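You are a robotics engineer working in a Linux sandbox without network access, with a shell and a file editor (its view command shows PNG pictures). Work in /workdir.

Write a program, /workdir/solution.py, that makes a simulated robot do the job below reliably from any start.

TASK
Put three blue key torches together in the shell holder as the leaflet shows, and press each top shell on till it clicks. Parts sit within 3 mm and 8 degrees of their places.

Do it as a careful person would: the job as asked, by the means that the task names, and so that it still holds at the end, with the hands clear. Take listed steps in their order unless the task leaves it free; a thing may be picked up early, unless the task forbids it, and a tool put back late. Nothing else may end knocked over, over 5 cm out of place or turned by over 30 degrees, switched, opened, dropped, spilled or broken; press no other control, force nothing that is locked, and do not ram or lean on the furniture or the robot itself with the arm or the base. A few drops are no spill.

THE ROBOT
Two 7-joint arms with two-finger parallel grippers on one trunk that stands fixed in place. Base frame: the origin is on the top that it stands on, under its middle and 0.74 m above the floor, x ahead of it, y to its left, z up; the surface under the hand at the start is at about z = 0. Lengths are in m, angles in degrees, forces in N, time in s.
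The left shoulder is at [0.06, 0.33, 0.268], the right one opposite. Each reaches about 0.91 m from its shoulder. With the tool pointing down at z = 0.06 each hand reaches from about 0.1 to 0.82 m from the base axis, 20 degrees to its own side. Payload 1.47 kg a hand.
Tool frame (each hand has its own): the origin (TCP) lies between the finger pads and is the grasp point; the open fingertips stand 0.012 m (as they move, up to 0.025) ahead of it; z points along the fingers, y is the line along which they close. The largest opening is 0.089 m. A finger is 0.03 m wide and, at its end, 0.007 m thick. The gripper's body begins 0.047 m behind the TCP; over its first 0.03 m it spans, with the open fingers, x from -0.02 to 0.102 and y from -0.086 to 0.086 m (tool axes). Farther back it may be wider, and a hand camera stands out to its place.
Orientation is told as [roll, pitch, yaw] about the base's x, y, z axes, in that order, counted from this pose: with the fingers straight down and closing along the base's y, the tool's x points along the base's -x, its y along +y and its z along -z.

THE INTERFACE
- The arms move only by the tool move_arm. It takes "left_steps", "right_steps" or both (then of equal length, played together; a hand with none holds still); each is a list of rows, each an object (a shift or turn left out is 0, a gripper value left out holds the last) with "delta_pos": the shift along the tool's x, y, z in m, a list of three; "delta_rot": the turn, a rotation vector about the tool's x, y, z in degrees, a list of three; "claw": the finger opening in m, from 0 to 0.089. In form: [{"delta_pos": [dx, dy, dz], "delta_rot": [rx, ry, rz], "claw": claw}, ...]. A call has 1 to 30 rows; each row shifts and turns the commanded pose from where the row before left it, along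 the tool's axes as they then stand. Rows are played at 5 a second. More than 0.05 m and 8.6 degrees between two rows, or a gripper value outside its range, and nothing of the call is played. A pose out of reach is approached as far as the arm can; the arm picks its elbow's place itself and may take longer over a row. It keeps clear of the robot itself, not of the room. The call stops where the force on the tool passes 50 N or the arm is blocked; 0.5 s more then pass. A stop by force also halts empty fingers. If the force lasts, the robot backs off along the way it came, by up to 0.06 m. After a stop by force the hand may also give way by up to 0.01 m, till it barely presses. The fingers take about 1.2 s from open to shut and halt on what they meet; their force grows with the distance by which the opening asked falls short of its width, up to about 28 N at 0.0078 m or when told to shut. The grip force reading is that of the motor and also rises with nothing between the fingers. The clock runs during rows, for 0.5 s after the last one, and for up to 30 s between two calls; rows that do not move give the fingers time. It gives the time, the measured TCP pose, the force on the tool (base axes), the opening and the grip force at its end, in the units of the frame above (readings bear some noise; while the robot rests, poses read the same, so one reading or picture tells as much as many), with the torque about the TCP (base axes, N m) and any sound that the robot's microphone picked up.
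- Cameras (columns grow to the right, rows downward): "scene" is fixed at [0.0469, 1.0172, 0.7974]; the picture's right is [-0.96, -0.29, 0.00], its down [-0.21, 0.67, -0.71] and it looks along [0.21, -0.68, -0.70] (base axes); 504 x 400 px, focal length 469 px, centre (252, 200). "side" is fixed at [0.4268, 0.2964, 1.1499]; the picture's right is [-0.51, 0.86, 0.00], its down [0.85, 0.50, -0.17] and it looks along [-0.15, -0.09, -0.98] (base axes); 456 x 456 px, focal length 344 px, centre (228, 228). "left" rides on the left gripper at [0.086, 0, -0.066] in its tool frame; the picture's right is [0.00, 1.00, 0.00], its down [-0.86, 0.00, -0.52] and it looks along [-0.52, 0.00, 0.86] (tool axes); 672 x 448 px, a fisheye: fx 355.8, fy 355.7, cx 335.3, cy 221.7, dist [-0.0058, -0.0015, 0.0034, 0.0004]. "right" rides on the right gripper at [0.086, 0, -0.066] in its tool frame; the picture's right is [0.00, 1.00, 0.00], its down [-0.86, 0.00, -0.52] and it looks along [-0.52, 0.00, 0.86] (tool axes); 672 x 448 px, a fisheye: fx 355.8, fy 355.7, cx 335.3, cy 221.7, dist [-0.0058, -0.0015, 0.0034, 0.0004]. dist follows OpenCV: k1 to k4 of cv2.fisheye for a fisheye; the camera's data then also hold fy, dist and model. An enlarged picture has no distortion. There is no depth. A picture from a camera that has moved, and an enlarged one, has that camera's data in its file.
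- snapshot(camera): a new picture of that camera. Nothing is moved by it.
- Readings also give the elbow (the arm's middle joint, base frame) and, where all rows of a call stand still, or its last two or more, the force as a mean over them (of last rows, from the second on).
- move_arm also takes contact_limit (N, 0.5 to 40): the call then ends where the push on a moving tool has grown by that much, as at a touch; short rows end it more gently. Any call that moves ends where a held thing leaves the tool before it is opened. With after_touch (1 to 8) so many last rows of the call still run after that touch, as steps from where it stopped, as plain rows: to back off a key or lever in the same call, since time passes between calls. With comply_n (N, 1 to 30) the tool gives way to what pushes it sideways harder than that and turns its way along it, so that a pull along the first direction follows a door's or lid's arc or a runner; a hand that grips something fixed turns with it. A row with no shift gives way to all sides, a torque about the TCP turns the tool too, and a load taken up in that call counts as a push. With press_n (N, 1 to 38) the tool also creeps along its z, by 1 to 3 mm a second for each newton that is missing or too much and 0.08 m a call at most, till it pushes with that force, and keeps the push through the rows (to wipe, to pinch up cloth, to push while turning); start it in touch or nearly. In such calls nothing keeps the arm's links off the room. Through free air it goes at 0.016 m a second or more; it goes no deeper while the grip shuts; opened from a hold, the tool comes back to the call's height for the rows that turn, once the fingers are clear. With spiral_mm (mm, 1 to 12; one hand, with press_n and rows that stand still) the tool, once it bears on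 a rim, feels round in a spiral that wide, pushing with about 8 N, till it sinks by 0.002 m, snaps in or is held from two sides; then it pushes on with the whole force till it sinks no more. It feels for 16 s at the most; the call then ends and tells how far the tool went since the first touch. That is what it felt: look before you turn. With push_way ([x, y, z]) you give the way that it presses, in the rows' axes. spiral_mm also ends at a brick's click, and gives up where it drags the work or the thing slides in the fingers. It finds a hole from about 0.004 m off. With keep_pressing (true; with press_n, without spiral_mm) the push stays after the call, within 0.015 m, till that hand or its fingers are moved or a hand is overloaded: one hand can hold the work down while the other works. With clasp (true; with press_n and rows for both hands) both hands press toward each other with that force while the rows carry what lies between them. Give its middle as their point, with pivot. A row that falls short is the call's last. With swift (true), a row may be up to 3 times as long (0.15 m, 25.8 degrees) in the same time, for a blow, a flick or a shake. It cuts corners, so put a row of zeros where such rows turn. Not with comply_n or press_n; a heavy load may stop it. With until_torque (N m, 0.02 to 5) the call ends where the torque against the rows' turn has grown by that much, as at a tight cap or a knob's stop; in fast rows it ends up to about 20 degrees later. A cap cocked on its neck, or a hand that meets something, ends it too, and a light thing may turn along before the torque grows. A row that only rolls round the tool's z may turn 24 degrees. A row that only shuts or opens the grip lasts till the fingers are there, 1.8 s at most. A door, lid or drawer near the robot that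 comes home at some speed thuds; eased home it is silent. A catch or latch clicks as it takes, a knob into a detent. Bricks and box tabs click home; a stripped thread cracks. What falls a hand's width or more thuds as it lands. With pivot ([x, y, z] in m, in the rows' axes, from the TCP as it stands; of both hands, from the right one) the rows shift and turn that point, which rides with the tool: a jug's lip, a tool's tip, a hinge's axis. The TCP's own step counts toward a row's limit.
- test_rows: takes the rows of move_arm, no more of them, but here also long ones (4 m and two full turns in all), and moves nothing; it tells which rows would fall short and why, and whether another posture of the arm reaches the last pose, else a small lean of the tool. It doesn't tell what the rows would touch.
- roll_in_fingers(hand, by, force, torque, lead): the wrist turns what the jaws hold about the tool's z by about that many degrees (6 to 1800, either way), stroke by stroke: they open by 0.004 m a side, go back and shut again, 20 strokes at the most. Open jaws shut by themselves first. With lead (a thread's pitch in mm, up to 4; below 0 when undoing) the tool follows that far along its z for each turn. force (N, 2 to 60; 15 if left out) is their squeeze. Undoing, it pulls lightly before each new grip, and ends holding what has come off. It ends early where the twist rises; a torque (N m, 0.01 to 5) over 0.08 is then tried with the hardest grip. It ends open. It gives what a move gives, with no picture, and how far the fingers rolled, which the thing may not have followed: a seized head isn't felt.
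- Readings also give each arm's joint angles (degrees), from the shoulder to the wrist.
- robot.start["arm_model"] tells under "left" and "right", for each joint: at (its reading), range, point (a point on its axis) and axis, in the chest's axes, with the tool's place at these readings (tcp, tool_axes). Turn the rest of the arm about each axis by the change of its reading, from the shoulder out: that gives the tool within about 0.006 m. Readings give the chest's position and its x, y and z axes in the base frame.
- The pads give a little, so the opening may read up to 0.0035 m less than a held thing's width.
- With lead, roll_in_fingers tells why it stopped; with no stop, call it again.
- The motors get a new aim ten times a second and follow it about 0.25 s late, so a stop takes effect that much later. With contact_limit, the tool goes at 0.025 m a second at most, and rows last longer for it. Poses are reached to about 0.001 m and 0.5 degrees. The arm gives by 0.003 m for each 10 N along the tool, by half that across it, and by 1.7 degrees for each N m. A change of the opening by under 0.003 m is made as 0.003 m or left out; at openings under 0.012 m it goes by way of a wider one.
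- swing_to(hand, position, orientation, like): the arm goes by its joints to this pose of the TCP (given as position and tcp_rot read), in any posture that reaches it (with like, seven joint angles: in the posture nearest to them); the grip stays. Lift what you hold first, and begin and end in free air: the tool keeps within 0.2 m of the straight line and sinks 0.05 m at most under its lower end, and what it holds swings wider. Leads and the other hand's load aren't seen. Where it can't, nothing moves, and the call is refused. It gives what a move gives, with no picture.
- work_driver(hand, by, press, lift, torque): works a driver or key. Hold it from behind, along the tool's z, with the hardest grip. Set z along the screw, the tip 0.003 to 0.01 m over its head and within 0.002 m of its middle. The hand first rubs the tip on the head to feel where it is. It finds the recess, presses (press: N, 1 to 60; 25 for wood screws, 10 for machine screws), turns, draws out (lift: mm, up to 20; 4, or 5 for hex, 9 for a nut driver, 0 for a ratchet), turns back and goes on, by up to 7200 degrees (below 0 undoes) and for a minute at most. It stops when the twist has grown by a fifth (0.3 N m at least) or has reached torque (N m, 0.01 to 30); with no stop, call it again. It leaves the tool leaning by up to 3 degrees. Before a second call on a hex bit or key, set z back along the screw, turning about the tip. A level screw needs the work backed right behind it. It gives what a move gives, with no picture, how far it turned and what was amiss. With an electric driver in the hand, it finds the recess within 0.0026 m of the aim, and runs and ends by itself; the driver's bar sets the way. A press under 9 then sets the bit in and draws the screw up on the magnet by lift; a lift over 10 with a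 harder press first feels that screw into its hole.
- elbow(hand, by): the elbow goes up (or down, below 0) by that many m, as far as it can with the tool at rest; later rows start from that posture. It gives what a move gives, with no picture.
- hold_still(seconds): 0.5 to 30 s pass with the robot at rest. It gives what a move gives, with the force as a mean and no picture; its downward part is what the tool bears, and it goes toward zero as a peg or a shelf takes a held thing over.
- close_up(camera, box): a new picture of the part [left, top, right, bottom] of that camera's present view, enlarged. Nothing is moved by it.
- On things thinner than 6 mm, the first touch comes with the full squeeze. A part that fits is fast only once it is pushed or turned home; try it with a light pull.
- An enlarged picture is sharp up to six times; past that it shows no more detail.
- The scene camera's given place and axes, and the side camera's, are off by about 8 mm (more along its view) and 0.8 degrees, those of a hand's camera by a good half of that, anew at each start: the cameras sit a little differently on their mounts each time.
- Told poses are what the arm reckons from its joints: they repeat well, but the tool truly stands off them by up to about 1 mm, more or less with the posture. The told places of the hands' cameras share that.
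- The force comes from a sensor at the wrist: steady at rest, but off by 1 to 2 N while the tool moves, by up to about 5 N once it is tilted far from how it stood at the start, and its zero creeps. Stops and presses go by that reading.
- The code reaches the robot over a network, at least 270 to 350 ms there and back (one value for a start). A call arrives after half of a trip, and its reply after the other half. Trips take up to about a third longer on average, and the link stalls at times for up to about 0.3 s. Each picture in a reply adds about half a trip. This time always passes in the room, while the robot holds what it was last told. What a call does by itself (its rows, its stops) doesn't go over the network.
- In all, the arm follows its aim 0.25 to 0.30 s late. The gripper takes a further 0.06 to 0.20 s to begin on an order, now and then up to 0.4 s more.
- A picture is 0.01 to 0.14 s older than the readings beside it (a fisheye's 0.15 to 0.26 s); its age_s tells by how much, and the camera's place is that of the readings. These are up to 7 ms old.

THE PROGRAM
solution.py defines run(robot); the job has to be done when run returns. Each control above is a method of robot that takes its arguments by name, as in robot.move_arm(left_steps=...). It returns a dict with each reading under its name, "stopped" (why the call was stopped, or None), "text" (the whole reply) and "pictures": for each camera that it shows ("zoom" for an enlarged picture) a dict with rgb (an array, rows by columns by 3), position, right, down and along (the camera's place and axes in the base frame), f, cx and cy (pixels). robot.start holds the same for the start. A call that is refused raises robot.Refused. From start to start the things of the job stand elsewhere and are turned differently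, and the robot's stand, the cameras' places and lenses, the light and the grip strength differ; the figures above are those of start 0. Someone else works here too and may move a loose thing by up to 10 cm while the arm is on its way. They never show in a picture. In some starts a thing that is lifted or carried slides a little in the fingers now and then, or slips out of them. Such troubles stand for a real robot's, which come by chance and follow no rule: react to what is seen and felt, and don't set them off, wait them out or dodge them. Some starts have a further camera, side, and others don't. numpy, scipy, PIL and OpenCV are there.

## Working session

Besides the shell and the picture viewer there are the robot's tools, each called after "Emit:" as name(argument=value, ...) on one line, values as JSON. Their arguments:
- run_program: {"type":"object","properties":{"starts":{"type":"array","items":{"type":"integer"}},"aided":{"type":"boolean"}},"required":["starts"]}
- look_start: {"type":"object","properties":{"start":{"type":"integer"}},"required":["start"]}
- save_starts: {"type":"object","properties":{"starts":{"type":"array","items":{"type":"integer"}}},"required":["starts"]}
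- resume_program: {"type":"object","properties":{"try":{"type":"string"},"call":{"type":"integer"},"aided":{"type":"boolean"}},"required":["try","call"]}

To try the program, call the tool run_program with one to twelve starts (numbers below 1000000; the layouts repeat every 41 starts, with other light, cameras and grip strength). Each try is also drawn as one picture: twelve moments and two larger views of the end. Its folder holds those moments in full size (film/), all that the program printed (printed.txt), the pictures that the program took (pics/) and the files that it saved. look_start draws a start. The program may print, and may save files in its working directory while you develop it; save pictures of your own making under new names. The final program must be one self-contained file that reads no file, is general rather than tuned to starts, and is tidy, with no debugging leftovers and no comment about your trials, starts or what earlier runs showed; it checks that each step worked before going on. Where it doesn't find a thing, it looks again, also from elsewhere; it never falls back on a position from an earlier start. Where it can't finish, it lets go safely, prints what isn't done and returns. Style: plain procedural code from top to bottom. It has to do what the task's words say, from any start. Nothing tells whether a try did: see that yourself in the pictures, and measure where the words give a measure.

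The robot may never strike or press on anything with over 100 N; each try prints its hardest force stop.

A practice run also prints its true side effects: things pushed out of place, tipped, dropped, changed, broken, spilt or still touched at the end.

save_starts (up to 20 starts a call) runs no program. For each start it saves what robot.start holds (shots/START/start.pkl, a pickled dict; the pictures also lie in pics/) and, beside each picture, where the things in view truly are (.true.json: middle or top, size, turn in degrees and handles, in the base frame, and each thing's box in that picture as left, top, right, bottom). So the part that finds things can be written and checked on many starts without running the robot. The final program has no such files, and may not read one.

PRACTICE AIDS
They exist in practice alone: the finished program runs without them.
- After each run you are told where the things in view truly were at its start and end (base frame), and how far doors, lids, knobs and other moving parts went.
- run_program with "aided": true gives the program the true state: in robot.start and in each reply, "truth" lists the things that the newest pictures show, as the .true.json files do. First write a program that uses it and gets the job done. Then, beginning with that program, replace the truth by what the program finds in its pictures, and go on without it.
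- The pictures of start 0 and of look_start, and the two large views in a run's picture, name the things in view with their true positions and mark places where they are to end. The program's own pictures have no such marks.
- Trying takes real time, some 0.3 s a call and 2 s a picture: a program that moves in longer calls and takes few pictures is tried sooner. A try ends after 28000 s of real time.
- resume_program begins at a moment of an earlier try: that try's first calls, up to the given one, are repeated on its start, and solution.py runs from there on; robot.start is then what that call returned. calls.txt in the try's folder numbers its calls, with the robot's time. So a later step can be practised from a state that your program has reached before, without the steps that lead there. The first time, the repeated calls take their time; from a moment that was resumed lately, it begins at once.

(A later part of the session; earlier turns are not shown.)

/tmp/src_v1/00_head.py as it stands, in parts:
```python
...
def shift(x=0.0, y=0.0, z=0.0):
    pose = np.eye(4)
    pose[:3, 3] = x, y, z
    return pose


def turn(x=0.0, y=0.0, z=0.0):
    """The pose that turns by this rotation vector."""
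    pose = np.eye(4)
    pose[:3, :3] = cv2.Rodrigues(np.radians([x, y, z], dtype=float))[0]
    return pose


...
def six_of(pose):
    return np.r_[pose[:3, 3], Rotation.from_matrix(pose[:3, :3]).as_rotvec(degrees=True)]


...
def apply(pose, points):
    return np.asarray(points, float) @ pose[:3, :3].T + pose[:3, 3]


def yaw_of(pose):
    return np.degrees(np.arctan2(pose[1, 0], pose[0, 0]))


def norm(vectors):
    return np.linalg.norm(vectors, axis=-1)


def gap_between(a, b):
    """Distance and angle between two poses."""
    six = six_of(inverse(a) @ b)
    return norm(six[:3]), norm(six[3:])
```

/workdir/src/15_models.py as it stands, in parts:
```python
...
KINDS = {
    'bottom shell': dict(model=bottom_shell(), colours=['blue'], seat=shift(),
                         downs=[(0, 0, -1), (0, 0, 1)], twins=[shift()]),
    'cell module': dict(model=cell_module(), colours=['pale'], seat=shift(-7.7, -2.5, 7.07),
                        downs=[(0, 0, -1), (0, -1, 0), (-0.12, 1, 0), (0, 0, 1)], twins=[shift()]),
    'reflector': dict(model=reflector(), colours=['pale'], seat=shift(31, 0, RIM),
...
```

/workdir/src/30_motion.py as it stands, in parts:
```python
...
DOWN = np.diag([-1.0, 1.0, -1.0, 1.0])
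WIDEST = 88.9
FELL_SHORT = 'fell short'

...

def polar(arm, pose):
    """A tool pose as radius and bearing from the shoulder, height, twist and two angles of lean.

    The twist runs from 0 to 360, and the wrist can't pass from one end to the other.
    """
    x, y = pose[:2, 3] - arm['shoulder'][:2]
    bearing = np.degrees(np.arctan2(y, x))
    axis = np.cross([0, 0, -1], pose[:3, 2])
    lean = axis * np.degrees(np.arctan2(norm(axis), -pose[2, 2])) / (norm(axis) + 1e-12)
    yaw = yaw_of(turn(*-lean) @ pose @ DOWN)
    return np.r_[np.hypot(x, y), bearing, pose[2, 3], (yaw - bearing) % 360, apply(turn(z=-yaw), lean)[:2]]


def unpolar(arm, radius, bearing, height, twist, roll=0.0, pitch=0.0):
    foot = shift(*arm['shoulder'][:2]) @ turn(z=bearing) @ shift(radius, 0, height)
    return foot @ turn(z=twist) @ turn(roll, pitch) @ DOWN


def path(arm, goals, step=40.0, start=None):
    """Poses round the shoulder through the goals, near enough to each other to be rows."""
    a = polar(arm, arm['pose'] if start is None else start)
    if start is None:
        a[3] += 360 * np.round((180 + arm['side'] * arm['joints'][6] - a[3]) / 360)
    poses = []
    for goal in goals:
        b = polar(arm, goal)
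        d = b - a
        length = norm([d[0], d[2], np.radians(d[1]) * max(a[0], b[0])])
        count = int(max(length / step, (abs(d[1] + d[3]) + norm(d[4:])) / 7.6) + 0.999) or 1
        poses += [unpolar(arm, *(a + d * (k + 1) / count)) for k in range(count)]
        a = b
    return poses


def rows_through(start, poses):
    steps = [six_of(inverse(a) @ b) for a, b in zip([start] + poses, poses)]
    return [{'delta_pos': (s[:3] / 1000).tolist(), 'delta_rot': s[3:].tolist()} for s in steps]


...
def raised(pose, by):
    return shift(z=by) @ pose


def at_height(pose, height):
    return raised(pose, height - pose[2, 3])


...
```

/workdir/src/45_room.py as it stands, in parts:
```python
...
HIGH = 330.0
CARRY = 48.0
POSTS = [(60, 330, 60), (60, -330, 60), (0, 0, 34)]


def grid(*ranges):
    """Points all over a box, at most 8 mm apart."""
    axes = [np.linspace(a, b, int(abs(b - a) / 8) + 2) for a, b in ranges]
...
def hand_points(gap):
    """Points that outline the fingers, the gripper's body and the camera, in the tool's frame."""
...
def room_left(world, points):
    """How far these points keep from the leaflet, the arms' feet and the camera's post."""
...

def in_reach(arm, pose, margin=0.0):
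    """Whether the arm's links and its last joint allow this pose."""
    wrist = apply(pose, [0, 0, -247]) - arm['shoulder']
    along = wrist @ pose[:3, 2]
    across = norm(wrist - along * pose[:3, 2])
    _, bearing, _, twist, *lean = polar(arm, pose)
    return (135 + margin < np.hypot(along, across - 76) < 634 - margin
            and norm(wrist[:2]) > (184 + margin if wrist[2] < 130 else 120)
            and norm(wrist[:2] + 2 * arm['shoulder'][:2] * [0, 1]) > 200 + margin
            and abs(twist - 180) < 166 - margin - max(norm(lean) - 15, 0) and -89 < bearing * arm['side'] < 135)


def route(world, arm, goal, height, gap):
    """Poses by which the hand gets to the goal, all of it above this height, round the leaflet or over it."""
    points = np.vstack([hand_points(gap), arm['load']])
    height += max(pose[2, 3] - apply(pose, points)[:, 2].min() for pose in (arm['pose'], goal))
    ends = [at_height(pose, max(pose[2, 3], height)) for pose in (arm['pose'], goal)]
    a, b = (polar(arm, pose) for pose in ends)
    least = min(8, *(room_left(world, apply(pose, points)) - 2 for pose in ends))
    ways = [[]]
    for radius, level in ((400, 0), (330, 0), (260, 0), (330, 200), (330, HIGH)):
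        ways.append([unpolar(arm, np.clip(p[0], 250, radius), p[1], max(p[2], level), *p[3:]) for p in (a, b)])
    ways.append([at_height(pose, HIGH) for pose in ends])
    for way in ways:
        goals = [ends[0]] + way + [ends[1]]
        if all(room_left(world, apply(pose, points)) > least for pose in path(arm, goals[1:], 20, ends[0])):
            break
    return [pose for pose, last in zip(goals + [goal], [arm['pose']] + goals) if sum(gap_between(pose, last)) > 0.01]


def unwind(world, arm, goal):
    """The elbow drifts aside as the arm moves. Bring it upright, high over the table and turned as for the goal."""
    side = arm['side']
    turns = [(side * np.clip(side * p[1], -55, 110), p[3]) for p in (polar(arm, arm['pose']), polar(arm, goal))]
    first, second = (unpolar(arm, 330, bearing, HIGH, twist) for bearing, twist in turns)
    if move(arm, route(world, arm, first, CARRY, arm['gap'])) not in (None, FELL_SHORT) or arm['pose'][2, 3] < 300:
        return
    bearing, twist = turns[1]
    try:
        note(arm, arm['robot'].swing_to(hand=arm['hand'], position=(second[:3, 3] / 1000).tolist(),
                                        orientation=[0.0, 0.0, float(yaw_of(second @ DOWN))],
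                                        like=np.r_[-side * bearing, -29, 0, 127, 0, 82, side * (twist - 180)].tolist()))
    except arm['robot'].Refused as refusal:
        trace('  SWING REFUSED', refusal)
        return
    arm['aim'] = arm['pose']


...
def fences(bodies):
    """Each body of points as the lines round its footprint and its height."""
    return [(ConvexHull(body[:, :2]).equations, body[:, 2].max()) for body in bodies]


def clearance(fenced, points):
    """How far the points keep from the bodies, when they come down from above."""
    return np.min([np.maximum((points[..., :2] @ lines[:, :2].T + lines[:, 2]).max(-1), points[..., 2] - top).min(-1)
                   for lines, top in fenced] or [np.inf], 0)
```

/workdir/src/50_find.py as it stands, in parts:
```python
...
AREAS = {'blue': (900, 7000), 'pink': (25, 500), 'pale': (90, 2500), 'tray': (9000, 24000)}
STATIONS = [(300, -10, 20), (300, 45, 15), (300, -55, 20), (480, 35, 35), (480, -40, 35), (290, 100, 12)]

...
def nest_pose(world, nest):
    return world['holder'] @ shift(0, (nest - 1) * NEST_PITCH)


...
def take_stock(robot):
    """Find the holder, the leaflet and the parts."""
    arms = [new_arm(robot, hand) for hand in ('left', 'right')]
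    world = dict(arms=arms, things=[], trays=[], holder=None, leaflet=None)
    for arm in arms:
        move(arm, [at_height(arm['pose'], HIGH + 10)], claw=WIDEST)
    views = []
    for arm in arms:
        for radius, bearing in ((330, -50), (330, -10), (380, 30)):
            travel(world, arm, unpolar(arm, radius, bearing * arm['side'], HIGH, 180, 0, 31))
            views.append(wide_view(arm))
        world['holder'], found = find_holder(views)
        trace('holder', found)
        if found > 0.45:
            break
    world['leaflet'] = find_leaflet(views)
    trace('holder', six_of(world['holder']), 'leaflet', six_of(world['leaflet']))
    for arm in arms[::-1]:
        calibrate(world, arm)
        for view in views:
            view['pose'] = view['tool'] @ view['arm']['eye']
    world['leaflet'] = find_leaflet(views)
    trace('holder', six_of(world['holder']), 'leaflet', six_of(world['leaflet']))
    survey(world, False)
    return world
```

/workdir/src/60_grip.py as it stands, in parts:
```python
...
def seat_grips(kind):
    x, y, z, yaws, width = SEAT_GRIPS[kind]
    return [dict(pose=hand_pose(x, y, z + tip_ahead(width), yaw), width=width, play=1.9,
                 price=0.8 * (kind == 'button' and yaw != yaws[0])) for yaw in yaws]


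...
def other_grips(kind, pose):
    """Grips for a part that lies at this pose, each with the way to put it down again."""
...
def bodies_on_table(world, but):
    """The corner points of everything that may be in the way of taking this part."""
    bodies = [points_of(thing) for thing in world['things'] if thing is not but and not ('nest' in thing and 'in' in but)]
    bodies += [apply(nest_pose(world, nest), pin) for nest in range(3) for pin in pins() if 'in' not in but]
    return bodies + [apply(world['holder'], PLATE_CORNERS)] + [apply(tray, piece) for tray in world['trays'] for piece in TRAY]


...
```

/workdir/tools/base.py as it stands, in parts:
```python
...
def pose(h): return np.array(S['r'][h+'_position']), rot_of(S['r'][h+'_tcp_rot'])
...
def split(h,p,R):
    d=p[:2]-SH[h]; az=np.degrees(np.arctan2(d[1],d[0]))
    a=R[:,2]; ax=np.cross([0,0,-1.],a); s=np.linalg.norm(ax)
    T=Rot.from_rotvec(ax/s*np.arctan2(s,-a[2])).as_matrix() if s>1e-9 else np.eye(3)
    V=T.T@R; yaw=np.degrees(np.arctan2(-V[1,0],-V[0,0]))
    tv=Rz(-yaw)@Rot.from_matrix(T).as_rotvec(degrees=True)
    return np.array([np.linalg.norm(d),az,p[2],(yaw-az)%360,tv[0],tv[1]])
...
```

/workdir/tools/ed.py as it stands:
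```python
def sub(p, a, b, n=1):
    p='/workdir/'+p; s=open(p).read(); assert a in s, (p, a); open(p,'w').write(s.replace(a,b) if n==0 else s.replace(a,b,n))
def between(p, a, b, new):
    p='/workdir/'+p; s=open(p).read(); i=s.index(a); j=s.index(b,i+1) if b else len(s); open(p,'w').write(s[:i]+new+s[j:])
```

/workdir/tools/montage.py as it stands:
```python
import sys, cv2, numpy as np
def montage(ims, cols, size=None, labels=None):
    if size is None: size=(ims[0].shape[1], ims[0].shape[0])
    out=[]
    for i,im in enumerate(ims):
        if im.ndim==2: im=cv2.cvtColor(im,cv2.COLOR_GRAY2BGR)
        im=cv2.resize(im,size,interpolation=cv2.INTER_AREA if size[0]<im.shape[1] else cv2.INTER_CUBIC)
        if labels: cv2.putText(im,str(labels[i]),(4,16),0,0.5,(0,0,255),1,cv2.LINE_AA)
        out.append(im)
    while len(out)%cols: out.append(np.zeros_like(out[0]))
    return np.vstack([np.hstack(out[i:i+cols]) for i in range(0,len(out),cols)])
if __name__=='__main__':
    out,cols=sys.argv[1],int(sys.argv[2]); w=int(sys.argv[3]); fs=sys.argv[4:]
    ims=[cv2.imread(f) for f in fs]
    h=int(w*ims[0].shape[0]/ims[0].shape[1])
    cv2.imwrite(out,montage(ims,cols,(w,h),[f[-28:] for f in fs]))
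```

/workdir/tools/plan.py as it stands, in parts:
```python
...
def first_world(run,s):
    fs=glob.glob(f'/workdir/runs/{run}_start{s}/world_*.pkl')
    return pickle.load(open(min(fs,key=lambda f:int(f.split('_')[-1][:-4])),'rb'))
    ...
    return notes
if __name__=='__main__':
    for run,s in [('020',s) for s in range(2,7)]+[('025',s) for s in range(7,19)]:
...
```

```bash
cd /workdir; cat tools/vis.py tools/ed.py tools/odd.sh tools/brief.sh; ls runs | tail -30; ls runs/025_start7 runs/025_start7/film; ls shots
```

```text
import sys,glob,pickle
sys.path.insert(0,'/workdir/tools')
from montage import montage
for f in sorted(glob.glob('/workdir/src/[0-8]*.py')): exec(compile(open(f).read(),f,'exec'))
def load(run): return pickle.load(open(glob.glob(f'/workdir/runs/{run}*/shots.pkl')[0],'rb'))
def oldview(s):
    he=np.load(f"/workdir/tools/he0_{s['hand']}.npy")[:6]
    A=np.stack([s['right'],s['down'],s['along']],1); U,_,V=np.linalg.svd(A); T=np.eye(4); T[:3,:3]=U@V; T[:3,3]=np.array(s['position'])*1000
    img=cv2.GaussianBlur(s['rgb'].astype(np.float32),(0,0),1.0)
    return dict(f=s['f'],centre=np.array([s['cx'],s['cy']])-0.5,told=T,pose=T@pose_from(he),image=img,rgb=s['rgb'],faint=2.5,screens=np.zeros((0,3,3)))
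def draw(view,items,scale=1.0,crop=True,flip=True):
    im=cv2.resize(np.ascontiguousarray(view['rgb'][:,:,::-1]),None,fx=scale,fy=scale,interpolation=cv2.INTER_CUBIC); allp=[]
    for k,(model,T) in enumerate(items):
        pts,n=edge_samples(model,T,view,2000)
        uv=(pixels(view,apply(T,pts))+0.5)*scale-0.5; allp.append(uv)
        for u in uv: cv2.circle(im,(int(u[0]*16),int(u[1]*16)),10,[(0,0,255),(0,255,255),(255,0,255)][k%3],-1,cv2.LINE_AA,4)
    allp=np.vstack(allp)
    if crop and len(allp):
        lo=np.maximum(allp.min(0)-15,0).astype(int); hi=(allp.max(0)+15).astype(int); im=im[lo[1]:hi[1],lo[0]:hi[0]]
    return np.ascontiguousarray(im[::-1,::-1]) if flip else im
def tile(ims,cols,w,h=None,labels=None,out='/workdir/v/m.png'):
    h=h or w; o=[]
    for im in ims:
        k=min(w/im.shape[1],h/im.shape[0]); r=cv2.resize(im,(max(1,int(im.shape[1]*k)),max(1,int(im.shape[0]*k))),interpolation=cv2.INTER_AREA if k<1 else cv2.INTER_CUBIC)
        z=np.zeros((h,w,3),np.uint8); z[:r.shape[0],:r.shape[1]]=r; o.append(z)
    cv2.imwrite(out,montage(o,cols,(w,h),labels))
def shapefit(build,p0,psig,views,T0,spreads=(1.2,0.7,0.4,-1,0.3,0.2,0.15,0.12),count=2500,vsig=(0.5,0.5,0.4,0.1,0.1,0.15),gsig=(2,2,.3,.3,.3,2)):
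    """fit shape parameters together with one common and one per-view pose"""
    p0=np.array(p0,float); p=p0.copy(); g=np.zeros(6); x=np.zeros((len(views),6)); nv=len(views)
    free=False
    for spread in spreads:
        if spread<0: free=True; continue
        m=build(p); dm=[build(p+d)['points'] for d in 0.01*np.eye(len(p))]
        J=[];PL=[];SU=[]
        for i,v in enumerate(views):
            pl=lambda g,xi: inverse(v['pose'])@T0@pose_from(g)@pose_from(xi)
            T=pl(g,x[i]); pts,n=edge_samples(m,T,v,count)
            a,b=m['points'][m['edges'][:,0]],m['points'][m['edges'][:,1]]; ab=b-a
            ks=[];ts=[]
            for q in pts:
                t=np.clip(((q-a)*ab).sum(1)/((ab*ab).sum(1)+1e-12),0,1); k=norm(a+ab*t[:,None]-q).argmin(); ks.append(k); ts.append(t[k])
            ks=np.array(ks); ts=np.array(ts)[:,None]; at=lambda P:P[m['edges'][ks,0]]*(1-ts)+P[m['edges'][ks,1]]*ts
            seen=apply(T,pts); grain=np.median(seen[:,2])/v['f']; sp=pixels(v,seen)
            off=lambda T,P:((pixels(v,apply(T,P))-sp)*n).sum(1)*grain
            places,sure=edge_offers(v,sp,n,int(2.5*spread/grain)+2)
            j=np.zeros((len(pts),len(p)+6+6*nv))
            for k in range(len(p)): j[:,k]=off(T,at(dm[k]))/0.01
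            for k,d in enumerate(0.01*np.eye(6)): j[:,len(p)+k]=off(pl(g+d,x[i]),pts)/0.01; j[:,len(p)+6+6*i+k]=off(pl(g,x[i]+d),pts)/0.01
            J.append(j);PL.append(places*grain);SU.append(sure)
        J=np.vstack(J);PL=np.vstack(PL);SU=np.vstack(SU)
        z0=np.r_[p-p0,g,x.ravel()]; z=z0.copy(); lee=np.r_[(psig if free else 1e-4)*np.ones(len(p)),gsig,np.tile(vsig,nv)]
        for width in np.geomspace(spread,max(0.45*spread,0.08),10):
            mi=PL-(J@(z-z0))[:,None]; vo=SU*np.exp(-.5*(mi/width)**2); found=vo.max(1).mean(); vo/=vo.sum(1,keepdims=True)+0.25
            tr=0.3/(0.03+0.5*width)**2
            z+=np.linalg.solve(tr*(J.T*vo.sum(1))@J+np.diag(1/lee**2),tr*J.T@(vo*mi).sum(1)-z/lee**2)
        p=p0+z[:len(p)]; g=z[len(p):len(p)+6]; x=z[len(p)+6:].reshape(nv,6)
    print('found',round(found,3),'g',np.round(g,2)); print(np.round(x,2))
    return p,[inverse(v['pose'])@T0@pose_from(g)@pose_from(x[i]) for i,v in enumerate(views)]
np.set_printoptions(suppress=True,linewidth=160)
def rect(view,T,F,ext,res=0.04,grid=2):
    """picture of the plane z=0 of frame F (in the model's frame); T is the model in the camera's frame"""
    us=np.arange(ext[0],ext[1],res); vs=np.arange(ext[3],ext[2],-res); U,W=np.meshgrid(us,vs)
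    uv=pixels(view,apply(T@F,np.stack([U,W,0*U],-1))).astype(np.float32)
    im=cv2.remap(np.ascontiguousarray(view['rgb'][:,:,::-1]),uv,None,cv2.INTER_CUBIC); o=im.copy()
    for u in range(int(np.ceil(ext[0]/grid))*grid,int(ext[1])+1,grid):
        x=int(round((u-ext[0])/res)); cv2.line(o,(x,0),(x,len(vs)),(0,255,255),1); cv2.putText(im,str(u),(x+2,12),0,0.45,(0,0,255),1,cv2.LINE_AA)
    for v in range(int(np.ceil(ext[2]/grid))*grid,int(ext[3])+1,grid):
        y=int(round((ext[3]-v)/res)); cv2.line(o,(0,y),(len(us),y),(0,255,255),1); cv2.putText(im,str(v),(2,y-2),0,0.45,(0,0,255),1,cv2.LINE_AA)
    return cv2.addWeighted(im,0.8,o,0.2,0)
import json,os,re
def picview(f,gap=88.9):
    p=json.load(open(f[:-4]+'.json')); p['rgb']=cv2.imread(f)[:,:,::-1]
    M=shift(86.3,0,-65.9)@turn(-24.4,-24.4,87.6)
    v=view_from(dict(pose=camera_pose(p)@inverse(M),eye=M,gap=gap),p); v['rgb']=p['rgb']; return v
def runpics(run,start,pat='*'): return sorted(glob.glob(f'/workdir/runs/{run}_start{start}/pics/{pat}.png'))
def truth(n):
    d={}
    for f in glob.glob(f'/workdir/shots/{n}/pics/*.true.json'):
        j=json.load(open(f))
        for t in (j if isinstance(j,list) else j.get('things',j)): d[(t['name'],tuple(t['centre']))]=t
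    return list(d.values())
def trace(*a): print(*a)
np.set_printoptions(precision=2)
def runview(run,start,k,eye=None):
    d=f'/workdir/runs/{run}_start{start}'; m=pickle.load(open(d+'/meta.pkl','rb'))[k]
    fs=[f for f in sorted(glob.glob(d+'/pics/*.png'),key=lambda f:int(os.path.basename(f).split('_')[0])) if not os.path.basename(f).startswith('000_')]
    f=fs[k+len(fs)-len(pickle.load(open(d+'/meta.pkl','rb')))]
    p=json.load(open(f[:-4]+'.json')); p['rgb']=cv2.imread(f)[:,:,::-1]; assert abs(p['f']-m['f'])<0.2
    v=view_from(dict(m,eye=m['eye'] if eye is None else eye),p); v['rgb']=p['rgb']; return v
def runworld(run,start): return pickle.load(open(f'/workdir/runs/{run}_start{start}/world.pkl','rb'))
def sub(p, a, b, n=1):
    p='/workdir/'+p; s=open(p).read(); assert a in s, (p, a); open(p,'w').write(s.replace(a,b) if n==0 else s.replace(a,b,n))
def between(p, a, b, new):
    p='/workdir/'+p; s=open(p).read(); i=s.index(a); j=s.index(b,i+1) if b else len(s); open(p,'w').write(s[:i]+new+s[j:])
#!/bin/bash
# odd.sh run_prefix : unusual lines of each log
for d in /workdir/runs/$1_start*; do echo "== $(basename $d) $(cat $d/printed.txt | head -5 | cut -c1-200 | tr '\n' ' ')"; grep -n "STUCK\|FAILED\|LOST\|BAD\|MISPL\|NO WAY\|GIVING\|SHORT\|relay\|SEARCH" $d/log.txt | sed 's/  */ /g; s/\[ /[/g' | cut -c1-150 | head -${2:-14}; done
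#!/bin/bash
# brief.sh run_dir : the log after stock-taking, shortened
sed -n '/=== saved/,$p' /workdir/runs/$1/log.txt | grep -v "lower\|opened\|=== saved" | sed 's/  */ /g; s/\[ /[/g' | cut -c1-170
013_start0
014_start0
015_start0
016_start0
017_start0
017_start1
018_start0
019_start0
020_start2
020_start3
020_start4
020_start5
020_start6
020_start7
021_start6
022_start0
023_start0
024_start0
025_start10
025_start11
025_start12
025_start13
025_start14
025_start15
025_start16
025_start17
025_start18
025_start7
025_start8
025_start9
runs/025_start7:
calls.txt
film
film.png
log.txt
meta.pkl
pics
printed.txt
solution.py
world_0.pkl

runs/025_start7/film:
00_0s.png
01_18s.png
02_34s.png
03_47s.png
04_63s.png
05_77s.png
06_95s.png
07_111s.png
08_128s.png
09_148s.png
10_169s.png
11_187s.png
0
1
10
11
12
13
14
15
16
17
18
19
2
3
4
5
6
7
8
9
```

View /workdir/start0/pics/000_side.png

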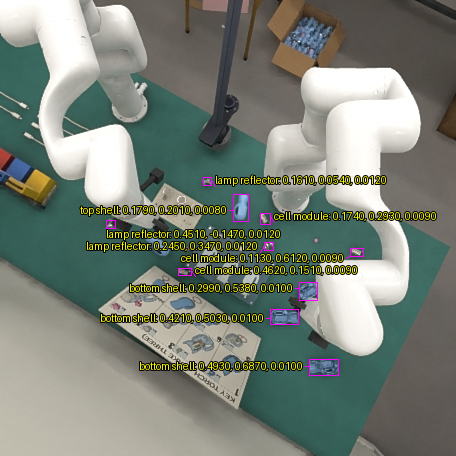

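```bash
cd /workdir; cat > tools/why.py <<'EOF'
exec(open('/workdir/tools/plan.py').read().split("if __name__")[0])
def why(run,s,kind,near):
    w=first_world(run,s)
    # parts of earlier kinds are gone
    for k in list(KINDS)[:list(KINDS).index(kind)]:
        for n,x in enumerate([x for x in w['things'] if x['kind']==k]): x.update(nest=n,pose=nest_pose(w,n)@KINDS[k]['seat'])
    t=min([x for x in w['things'] if x['kind']==kind],key=lambda x:norm(x['pose'][:2,3]-near))
    print('---',s,kind,t['pose'][:3,3],round(yaw_of(t['pose'])),'leaflet',six_of(w['leaflet'])[[0,1,5]],'holder',w['holder'][:2,3],round(yaw_of(w['holder'])))
    fenced = fences([body for body in bodies_on_table(w, t) if norm(body - t['pose'][:3, 3]).min() < 260])
    for g in seat_grips(kind)+other_grips(kind,t['pose']):
        tool=t['pose']@g['pose']
        for arm in w['arms']:
            p=polar(arm,tool)
            wrist = apply(tool, [0, 0, -247]) - arm['shoulder']
            if p[0]>750: continue
            pts=apply(tool,np.vstack([hand_points(g['width']+6),hand_points(g['width'])]))
            if VERB or in_reach(arm,tool): print(arm['hand'][0],'pol',p,'wr',round(norm(wrist[:2])),round(wrist[2]),'reach',in_reach(arm,tool,3),in_reach(arm,raised(tool,50),3),'room',round(room_left(w,pts),1),'clear',round(clearance(fenced,pts[pts[:,2]<80]),1),'price',round(g['price'],1),'play',round(g['play'],1))
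    return w,t
VERB=len(sys.argv)>5
if __name__=='__main__':
    s=int(sys.argv[1]); why('020' if s<7 else '025',s,[k for k in KINDS if k.startswith(sys.argv[2])][0],np.array(sys.argv[3:5],float))
EOF
python tools/why.py 2 sw 186 199 v | head -40; python tools/why.py 4 sw 111 -181 | head -20;  python tools/why.py 7 sw 255 -244 | head -20
```

```text
--- 2 swivel ring [186.1 199.3  11.5] -20 leaflet [520. 430.   3.] holder [384.1 370.3] 0
l pol [175.3 -47.3  32.6  27.6   2.    2. ] wr 187 11 reach False False room 17.5 clear 1.6 price 0.0 play 1.9
r pol [544.3  77.4  32.6 262.9   2.    2. ] wr 535 11 reach False False room 17.5 clear 1.6 price 0.0 play 1.9
l pol [175.3 -47.3  32.6 207.6  -2.   -2. ] wr 187 11 reach False False room 60.5 clear 1.6 price 0.0 play 1.9
r pol [544.3  77.4  32.6  82.9  -2.   -2. ] wr 535 11 reach False False room 60.5 clear 1.6 price 0.0 play 1.9
l pol [174.6 -47.4  32.4  27.7   2.    0. ] wr 179 11 reach False False room 15.7 clear 1.9 price 0.8 play 3.2
r pol [544.5  77.5  32.4 262.8   2.    0. ] wr 536 11 reach False False room 15.7 clear 1.9 price 0.8 play 3.2
l pol [174.6 -47.4  32.4 207.7  -2.    0. ] wr 179 11 reach False False room 57.5 clear 1.9 price 0.8 play 3.2
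r pol [544.5  77.5  32.4  82.8  -2.    0. ] wr 536 11 reach False False room 57.5 clear 1.9 price 0.8 play 3.2
l pol [169.7 -48.3  35.1  28.8   2.   12. ] wr 220 9 reach True True room 21.8 clear 1.9 price 1.2 play 2.4
r pol [545.1  78.   35.1 262.4   2.   12. ] wr 532 9 reach True True room 21.8 clear 1.9 price 1.2 play 2.4
l pol [169.7 -48.3  35.1 208.8  -2.  -12. ] wr 220 9 reach True True room 67.8 clear 1.9 price 1.2 play 2.4
r pol [545.1  78.   35.1  82.4  -2.  -12. ] wr 532 9 reach True True room 67.8 clear 1.9 price 1.2 play 2.4
l pol [179.6 -46.6  35.1  26.6   2.  -12. ] wr 141 9 reach False False room 8.6 clear 1.9 price 1.4 play 2.4
r pol [543.7  76.9  35.1 263.2   2.  -12. ] wr 544 9 reach False False room 8.6 clear 1.9 price 1.4 play 2.4
l pol [179.6 -46.6  35.1 206.6  -2.   12. ] wr 141 9 reach False False room 29.2 clear 1.9 price 1.4 play 2.4
r pol [543.7  76.9  35.1  83.2  -2.   12. ] wr 544 9 reach False False room 29.2 clear 1.9 price 1.4 play 2.4
l pol [183.5 -45.9  32.4  26.2   2.    0. ] wr 187 11 reach False False room 21.8 clear 1.9 price 1.5 play 3.2
r pol [543.3  76.4  32.4 263.9   2.    0. ] wr 535 11 reach False False room 21.8 clear 1.9 price 1.5 play 3.2
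l pol [165.8 -49.   32.4  29.3   2.    0. ] wr 170 11 reach False False room 10.2 clear 1.9 price 1.5 play 3.2
r pol [545.8  78.5  32.4 261.8   2.    0. ] wr 537 11 reach False False room 10.2 clear 1.9 price 1.5 play 3.2
l pol [165.8 -49.   32.4 209.3  -2.    0. ] wr 170 11 reach False False room 49.2 clear 1.9 price 1.5 play 3.2
r pol [545.8  78.5  32.4  81.8  -2.    0. ] wr 537 11 reach False False room 49.2 clear 1.9 price 1.5 play 3.2
l pol [183.5 -45.9  32.4 206.2  -2.    0. ] wr 187 11 reach False False room 66.0 clear 1.9 price 1.5 play 3.2
r pol [543.3  76.4  32.4  83.9  -2.    0. ] wr 535 11 reach False False room 66.0 clear 1.9 price 1.5 play 3.2
l pol [174.7 -47.4  36.6  28.1   2.   24. ] wr 270 -6 reach True True room 39.9 clear 1.9 price 1.8 play 1.7
r pol [544.4  77.5  36.6 263.2   2.   24. ] wr 533 -6 reach True True room 39.9 clear 1.9 price 1.8 play 1.7
l pol [174.7 -47.4  36.6 208.1  -2.  -24. ] wr 270 -6 reach True True room 82.0 clear 1.9 price 1.8 play 1.7
r pol [544.4  77.5  36.6  83.2  -2.  -24. ] wr 533 -6 reach True True room 82.0 clear 1.9 price 1.8 play 1.7
l pol [174.6 -47.4  36.6  27.3   2.  -24. ] wr 104 -6 reach False False room -9.4 clear 1.9 price 2.0 play 1.7
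r pol [544.4  77.5  36.6 262.4   2.  -24. ] wr 558 -6 reach False False room -9.4 clear 1.9 price 2.0 play 1.7
l pol [174.6 -47.4  36.6 207.3  -2.   24. ] wr 104 -6 reach False False room -9.4 clear 1.9 price 2.0 play 1.7
r pol [544.4  77.5  36.6  82.4  -2.   24. ] wr 558 -6 reach False False room -9.4 clear 1.9 price 2.0 play 1.7
l pol [179.8 -46.6  36.8  27.5   2.1  36. ] wr 318 -32 reach False False room 62.9 clear 1.9 price 2.4 play 1.4
r pol [543.7  76.9  36.8 264.    2.1  36. ] wr 540 -32 reach True True room 62.9 clear 1.9 price 2.4 play 1.4
l pol [179.8 -46.6  36.8 207.5  -2.1 -36. ] wr 318 -32 reach True True room 84.7 clear 1.9 price 2.4 play 1.4
r pol [543.7  76.9  36.8  84.   -2.1 -36. ] wr 540 -32 reach True True room 84.7 clear 1.9 price 2.4 play 1.4
l pol [169.6 -48.3  36.8  27.9   2.1 -36. ] wr 88 -32 reach False False room -16.0 clear 1.9 price 2.6 play 1.4
r pol [545.1  78.1  36.8 261.6   2.1 -36. ] wr 576 -32 reach False False room -16.0 clear 1.9 price 2.6 play 1.4
l pol [169.6 -48.3  36.8 207.9  -2.1  36. ] wr 88 -32 reach False False room -16.0 clear 1.9 price 2.6 play 1.4
--- 4 swivel ring [ 110.9 -181.4   11.7] -2 leaflet [481. 142.   0.] holder [334.7 119.6] 0
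l pol [513.3 -85.2  37.3  83.5   1.   24. ] wr 538 -5 reach False False room 28.6 clear 3.4 price 1.5 play 0.9
l pol [513.3 -85.2  37.3 263.5  -1.  -24. ] wr 538 -5 reach False False room 28.6 clear 3.4 price 1.5 play 0.9
l pol [514.  -84.6  37.5  83.    1.1  36. ] wr 555 -31 reach True True room 34.3 clear 3.4 price 2.1 play 0.5
r pol [156.   71.9  37.5 286.5   1.1  36. ] wr 239 -31 reach True True room 34.3 clear 3.4 price 2.1 play 0.5
l pol [514.  -84.6  37.5 263.   -1.1 -36. ] wr 555 -31 reach True True room 34.3 clear 3.4 price 2.1 play 0.5
r pol [156.   71.9  37.5 106.5  -1.1 -36. ] wr 239 -31 reach True True room 34.3 clear 3.4 price 2.1 play 0.5
l pol [514.7 -84.   36.4  82.6   1.1  48. ] wr 572 -66 reach True True room 41.2 clear 3.4 price 2.7 play 0.3
r pol [157.6  70.   36.4 288.5   1.1  48. ] wr 275 -66 reach True True room 41.2 clear 3.4 price 2.7 play 0.3
l pol [512.1 -86.5  36.4 264.1  -1.1  48. ] wr 530 -66 reach True True room 21.7 clear 3.4 price 2.9 play 0.3
r pol [152.2  78.   36.4  99.6  -1.1  48. ] wr 215 -66 reach True True room 21.7 clear 3.4 price 2.9 play 0.3
l pol [515.2 -83.5  34.6  82.2   1.2  58. ] wr 586 -103 reach True True room 47.4 clear 3.4 price 3.2 play 0.4
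r pol [159.   68.6  34.6 290.    1.2  58. ] wr 301 -103 reach True True room 47.4 clear 3.4 price 3.2 play 0.4
l pol [511.7 -86.9  34.6 264.5  -1.2  58. ] wr 538 -103 reach True True room 21.9 clear 3.4 price 3.4 play 0.4
r pol [151.5  79.6  34.6  98.   -1.2  58. ] wr 238 -103 reach True True room 21.9 clear 3.4 price 3.4 play 0.4
--- 7 swivel ring [ 254.7 -243.8   12.1] -4 leaflet [535.  115.    1.5] holder [384.4  69.9] 0
l pol [603.1 -72.   32.9  67.8   0.9  -0.3] wr 606 12 reach False False room 41.6 clear 3.4 price 0.0 play 1.9
l pol [603.1 -72.   32.9 247.8  -0.9   0.3] wr 606 12 reach False False room 86.1 clear 3.4 price 0.0 play 1.9
l pol [603.1 -72.   33.4  67.8   0.9  -0. ] wr 607 12 reach True True room 42.0 clear 3.9 price 0.7 play 2.5
l pol [603.1 -72.   33.4 247.8  -0.9  -0. ] wr 607 12 reach True True room 86.6 clear 3.9 price 0.7 play 2.5
l pol [601.  -72.5  36.1  68.4   0.9  12. ] wr 625 10 reach True True room 49.7 clear 3.9 price 0.9 play 1.7
r pol [200.7  25.6  36.1 330.3   0.9  12. ] wr 245 10 reach True True room 49.7 clear 3.9 price 0.9 play 1.7
l pol [601.  -72.5  36.1 248.4  -0.9 -12. ] wr 625 10 reach True True room 96.6 clear 3.9 price 0.9 play 1.7
r pol [200.7  25.6  36.1 150.3  -0.9 -12. ] wr 245 10 reach True True room 96.6 clear 3.9 price 0.9 play 1.7
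l pol [606.9 -71.1  33.4  66.9   0.9  -0. ] wr 610 12 reach True True room 48.9 clear 3.9 price 1.3 play 2.5
r pol [214.4  23.6  33.4 332.2   0.9  -0. ] wr 213 12 reach False True room 48.9 clear 3.9 price 1.3 play 2.5
l pol [606.9 -71.1  33.4 246.9  -0.9  -0. ] wr 610 12 reach True True room 95.1 clear 3.9 price 1.3 play 2.5
r pol [214.4  23.6  33.4 152.2  -0.9  -0. ] wr 213 12 reach False True room 95.1 clear 3.9 price 1.3 play 2.5
l pol [603.1 -72.   37.5  68.    0.9  24. ] wr 651 -5 reach True True room 68.1 clear 3.9 price 1.5 play 1.0
r pol [205.6  24.9  37.5 331.1   0.9  24. ] wr 296 -5 reach True True room 68.1 clear 3.9 price 1.5 play 1.0
l pol [603.1 -72.   37.5 248.   -0.9 -24. ] wr 651 -5 reach True True room 112.8 clear 3.9 price 1.5 play 1.0
r pol [205.6  24.9  37.5 151.1  -0.9 -24. ] wr 296 -5 reach True True room 112.8 clear 3.9 price 1.5 play 1.0
l pol [605.3 -71.5  37.7  67.6   0.9  36. ] wr 677 -30 reach True True room 91.1 clear 3.9 price 2.1 play 0.6
l pol [605.3 -71.5  37.7 247.6  -0.9 -36. ] wr 677 -30 reach True True room 115.4 clear 3.9 price 2.1 play 0.6
r pol [210.6  24.1  37.7 152.   -0.9 -36. ] wr 344 -30 reach True True room 115.4 clear 3.9 price 2.1 play 0.6
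```

```bash
cd /workdir; python tools/why.py 3 top 484 346 | head -12; python tools/why.py 11 top 48 -160 | head -12;  python tools/why.py 14 top 623 -173 | head -12; python tools/why.py 12 bu 28 247 | head -12
```

```text
--- 3 top shell [484.4 345.8 -15.9] 73 leaflet [529. 277.   0.] holder [383.9 270.3] 0
l pol [417.4   0.6  23.9  72.5  -0.   -0.3] wr 417 3 reach True True room 7.7 clear -3.5 price 0.0 play 1.9
l pol [417.4   0.6  23.9 252.5   0.    0.3] wr 417 3 reach True True room 7.7 clear -3.5 price 0.0 play 1.9
l pol [417.5   0.6  23.8  72.5  -0.    0. ] wr 417 3 reach True True room 7.6 clear -3.5 price 0.1 play 3.8
l pol [417.5   0.6  23.8 252.5   0.   -0. ] wr 417 3 reach True True room 7.6 clear -3.5 price 0.1 play 3.8
l pol [419.3   1.3  26.5  71.7  -0.  -12. ] wr 406 0 reach True True room 10.7 clear -0.3 price 0.6 play 3.0
l pol [419.3   1.3  26.5 251.7   0.   12. ] wr 406 0 reach True True room 10.7 clear -0.3 price 0.6 play 3.0
l pol [415.7  -0.2  26.5  73.3  -0.   12. ] wr 433 0 reach True True room 6.6 clear -2.5 price 0.6 play 3.0
l pol [415.7  -0.2  26.5 253.3   0.  -12. ] wr 433 0 reach True True room 6.6 clear -2.5 price 0.6 play 3.0
l pol [414.6  -0.7  23.8  73.8  -0.    0. ] wr 414 3 reach True True room 10.1 clear -6.5 price 0.8 play 3.8
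l pol [414.6  -0.7  23.8 253.8   0.   -0. ] wr 414 3 reach True True room 10.1 clear -6.5 price 0.8 play 3.8
l pol [420.6   1.9  23.8  71.2  -0.    0. ] wr 420 3 reach True True room 5.0 clear -0.6 price 0.8 play 3.8
--- 11 top shell [  47.8 -160.5  -16.1] -97 leaflet [472.  43.   0.] holder [334.2  20.2] 0
--- 14 top shell [ 623.4 -172.6  -16.8] -2 leaflet [538.   88.   -1.5] holder [384.5  70.3] 0
r pol [573.7  16.2  23.3 341.5   1.4   0.4] wr 573 2 reach True True room -28.8 clear 92.5 price 0.0 play 1.9
r pol [573.7  16.2  23.3 161.5  -1.4  -0.4] wr 573 2 reach True True room -28.8 clear 92.5 price 0.0 play 1.9
r pol [573.5  16.2  23.1 341.5   1.4  -0. ] wr 572 2 reach True True room -28.8 clear 92.1 price 0.2 play 3.9
r pol [573.5  16.2  23.1 161.5  -1.4   0. ] wr 572 2 reach True True room -28.8 clear 92.1 price 0.2 play 3.9
r pol [568.   16.4  25.8 341.4   1.4  12. ] wr 615 -1 reach True True room -28.7 clear 89.2 price 0.7 play 3.0
r pol [568.   16.4  25.8 161.4  -1.4 -12. ] wr 615 -1 reach True True room -28.7 clear 89.2 price 0.7 play 3.0
r pol [579.1  16.   25.8 341.5   1.4 -12. ] wr 529 -1 reach True True room -28.8 clear 42.6 price 0.8 play 3.0
r pol [579.1  16.   25.8 161.5  -1.4  12. ] wr 529 -1 reach True True room -28.8 clear 87.2 price 0.8 play 3.0
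r pol [583.   15.9  23.1 341.8   1.4  -0. ] wr 581 2 reach True True room -28.8 clear 102.1 price 0.9 play 3.9
r pol [583.   15.9  23.1 161.8  -1.4   0. ] wr 581 2 reach True True room -28.8 clear 102.1 price 0.9 play 3.9
r pol [564.1  16.6  23.1 341.1   1.4  -0. ] wr 562 2 reach True True room -28.8 clear 82.2 price 0.9 play 3.9
--- 12 button [ 28.3 246.9  -0.6] 93 leaflet [478. 121.   0.] holder [334.3 119.9] 0
```

```bash
cd /workdir; cat > /tmp/e1.py <<'EOF'
exec(open('/workdir/tools/ed.py').read())
sub('src/30_motion.py', "WIDEST = 88.9\n", "WRIST = (0, 0, -247)\nWIDEST = 88.9\n")
between('src/30_motion.py', 'def polar(', 'def rows_through', '''def polar(arm, pose):
    """A tool pose as the wrist's radius and bearing from the shoulder, the height, the twist and two angles of lean.

    The twist runs from 0 to 360, and the wrist can't pass from one end to the other.
    """
    x, y, _ = apply(pose, WRIST) - arm['shoulder']
    bearing = np.degrees(np.arctan2(y, x))
    axis = np.cross([0, 0, -1], pose[:3, 2])
    lean = axis * np.degrees(np.arctan2(norm(axis), -pose[2, 2])) / (norm(axis) + 1e-12)
    yaw = yaw_of(turn(*-lean) @ pose @ DOWN)
    return np.r_[np.hypot(x, y), bearing, pose[2, 3], (yaw - bearing) % 360, apply(turn(z=-yaw), lean)[:2]]


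def unpolar(arm, radius, bearing, height, twist, roll=0.0, pitch=0.0):
    attitude = turn(z=twist) @ turn(roll, pitch) @ DOWN
    x, y, _ = apply(attitude, WRIST)
    return shift(*arm['shoulder'][:2]) @ turn(z=bearing) @ shift(radius - x, -y, height) @ attitude


def path(arm, goals, step=40.0, start=None):
    """Poses round the shoulder through the goals, near enough to each other to be rows."""
    a = polar(arm, arm['pose'] if start is None else start)
    if start is None:
        a[3] += 360 * np.round((180 + arm['side'] * arm['joints'][6] - a[3]) / 360)
    poses = []
    for goal in goals:
        b = polar(arm, goal)
        d = b - a
        length = 10 * norm(np.diff([unpolar(arm, *(a + d * k / 10))[:3, 3] for k in range(11)], axis=0)).max()
        count = int(max(length / step, (abs(d[1] + d[3]) + norm(d[4:])) / 7.6) + 0.999) or 1
        poses += [unpolar(arm, *(a + d * (k + 1) / count)) for k in range(count)]
        a = b
    return poses


''')
between('src/45_room.py', 'def in_reach(', 'def unwind', '''def in_reach(arm, pose, margin=0.0):
    """Whether the arm's links and its last joint allow this pose."""
    wrist = apply(pose, WRIST) - arm['shoulder']
    along = wrist @ pose[:3, 2]
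    across = norm(wrist - along * pose[:3, 2])
    radius, bearing, _, twist, *lean = polar(arm, pose)
    return (135 + margin < np.hypot(along, across - 76) < 634 - margin
            and radius > (184 + margin if wrist[2] < 130 else 120)
            and norm(wrist[:2] + 2 * arm['shoulder'][:2] * [0, 1]) > 200 + margin
            and abs(twist - 180) < 166 - margin - max(norm(lean) - 15, 0)
            and (-89 if radius > 240 else -125) < bearing * arm['side'] < 135)


def route(world, arm, goal, height, gap):
    """Poses by which the hand gets to the goal, all of it above this height, round the leaflet or over it."""
    points = np.vstack([hand_points(gap), arm['load']])
    height += max(pose[2, 3] - apply(pose, points)[:, 2].min() for pose in (arm['pose'], goal))
    ends = [at_height(pose, max(pose[2, 3], height)) for pose in (arm['pose'], goal)]
    a, b = (polar(arm, pose) for pose in ends)
    least = min(8, *(room_left(world, apply(pose, points)) - 2 for pose in ends))
    ways = [[]]
    for near, far, level in DETOURS:
        ways.append([unpolar(arm, np.clip(p[0], near, far), side_limited(arm, p[1], -75, 135), max(p[2], level), *p[3:])
                     for p in (a, b)])
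    ways.append([at_height(pose, HIGH) for pose in ends])
    for way in ways:
        goals = [ends[0]] + way + [ends[1]]
        if all(room_left(world, apply(pose, points)) > least for pose in path(arm, goals[1:], 20, ends[0])):
            break
    return [pose for pose, last in zip(goals + [goal], [arm['pose']] + goals) if sum(gap_between(pose, last)) > 0.01]


''')
sub('src/45_room.py', "POSTS = [(60, 330, 60), (60, -330, 60), (0, 0, 34)]\n", """POSTS = [(60, 330, 60), (60, -330, 60), (0, 0, 34)]
# The least and the greatest radius of the wrist, and the least height, on one way round after another.
DETOURS = [(250, 400, 0), (250, 330, 0), (250, 260, 0), (340, 340, 0), (250, 330, 200), (340, 340, 200),
           (250, 330, HIGH), (400, 400, HIGH)]
""")
sub('src/45_room.py', "def route(", '''def side_limited(arm, bearing, inward, outward):
    return arm['side'] * np.clip(arm['side'] * bearing, inward, outward)


def route(''')
sub('src/45_room.py', "(side * np.clip(side * p[1], -55, 110), p[3])", "(side_limited(arm, p[1], -55, 110), p[3])")
sub('src/50_find.py', "STATIONS = [(300, -10, 20), (300, 45, 15), (300, -55, 20), (480, 35, 35), (480, -40, 35), (290, 100, 12)]",
 "# Where the hand stands to look over the table: the wrist's radius, its bearing outward and the tool's pitch.\nSTATIONS = [(215, -10, 20), (235, 45, 15), (215, -55, 20), (340, 35, 35), (340, -40, 35), (240, 100, 12)]")
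sub('src/50_find.py', "((330, -50), (330, -10), (380, 30))", "((205, -50), (205, -10), (255, 30))")
EOF
python /tmp/e1.py; python - <<'EOF'
exec(open('/workdir/tools/vis.py').read())
arm=dict(shoulder=np.array([60.,330,268]),side=1)
print(unpolar(arm,215,0,330,180,0,20)[:3,3], polar(arm,unpolar(arm,215,10,330,150,5,20)))
EOF
```

```text
[359.48 330.   330.  ] [215.  10. 330. 150.   5.  20.]
```

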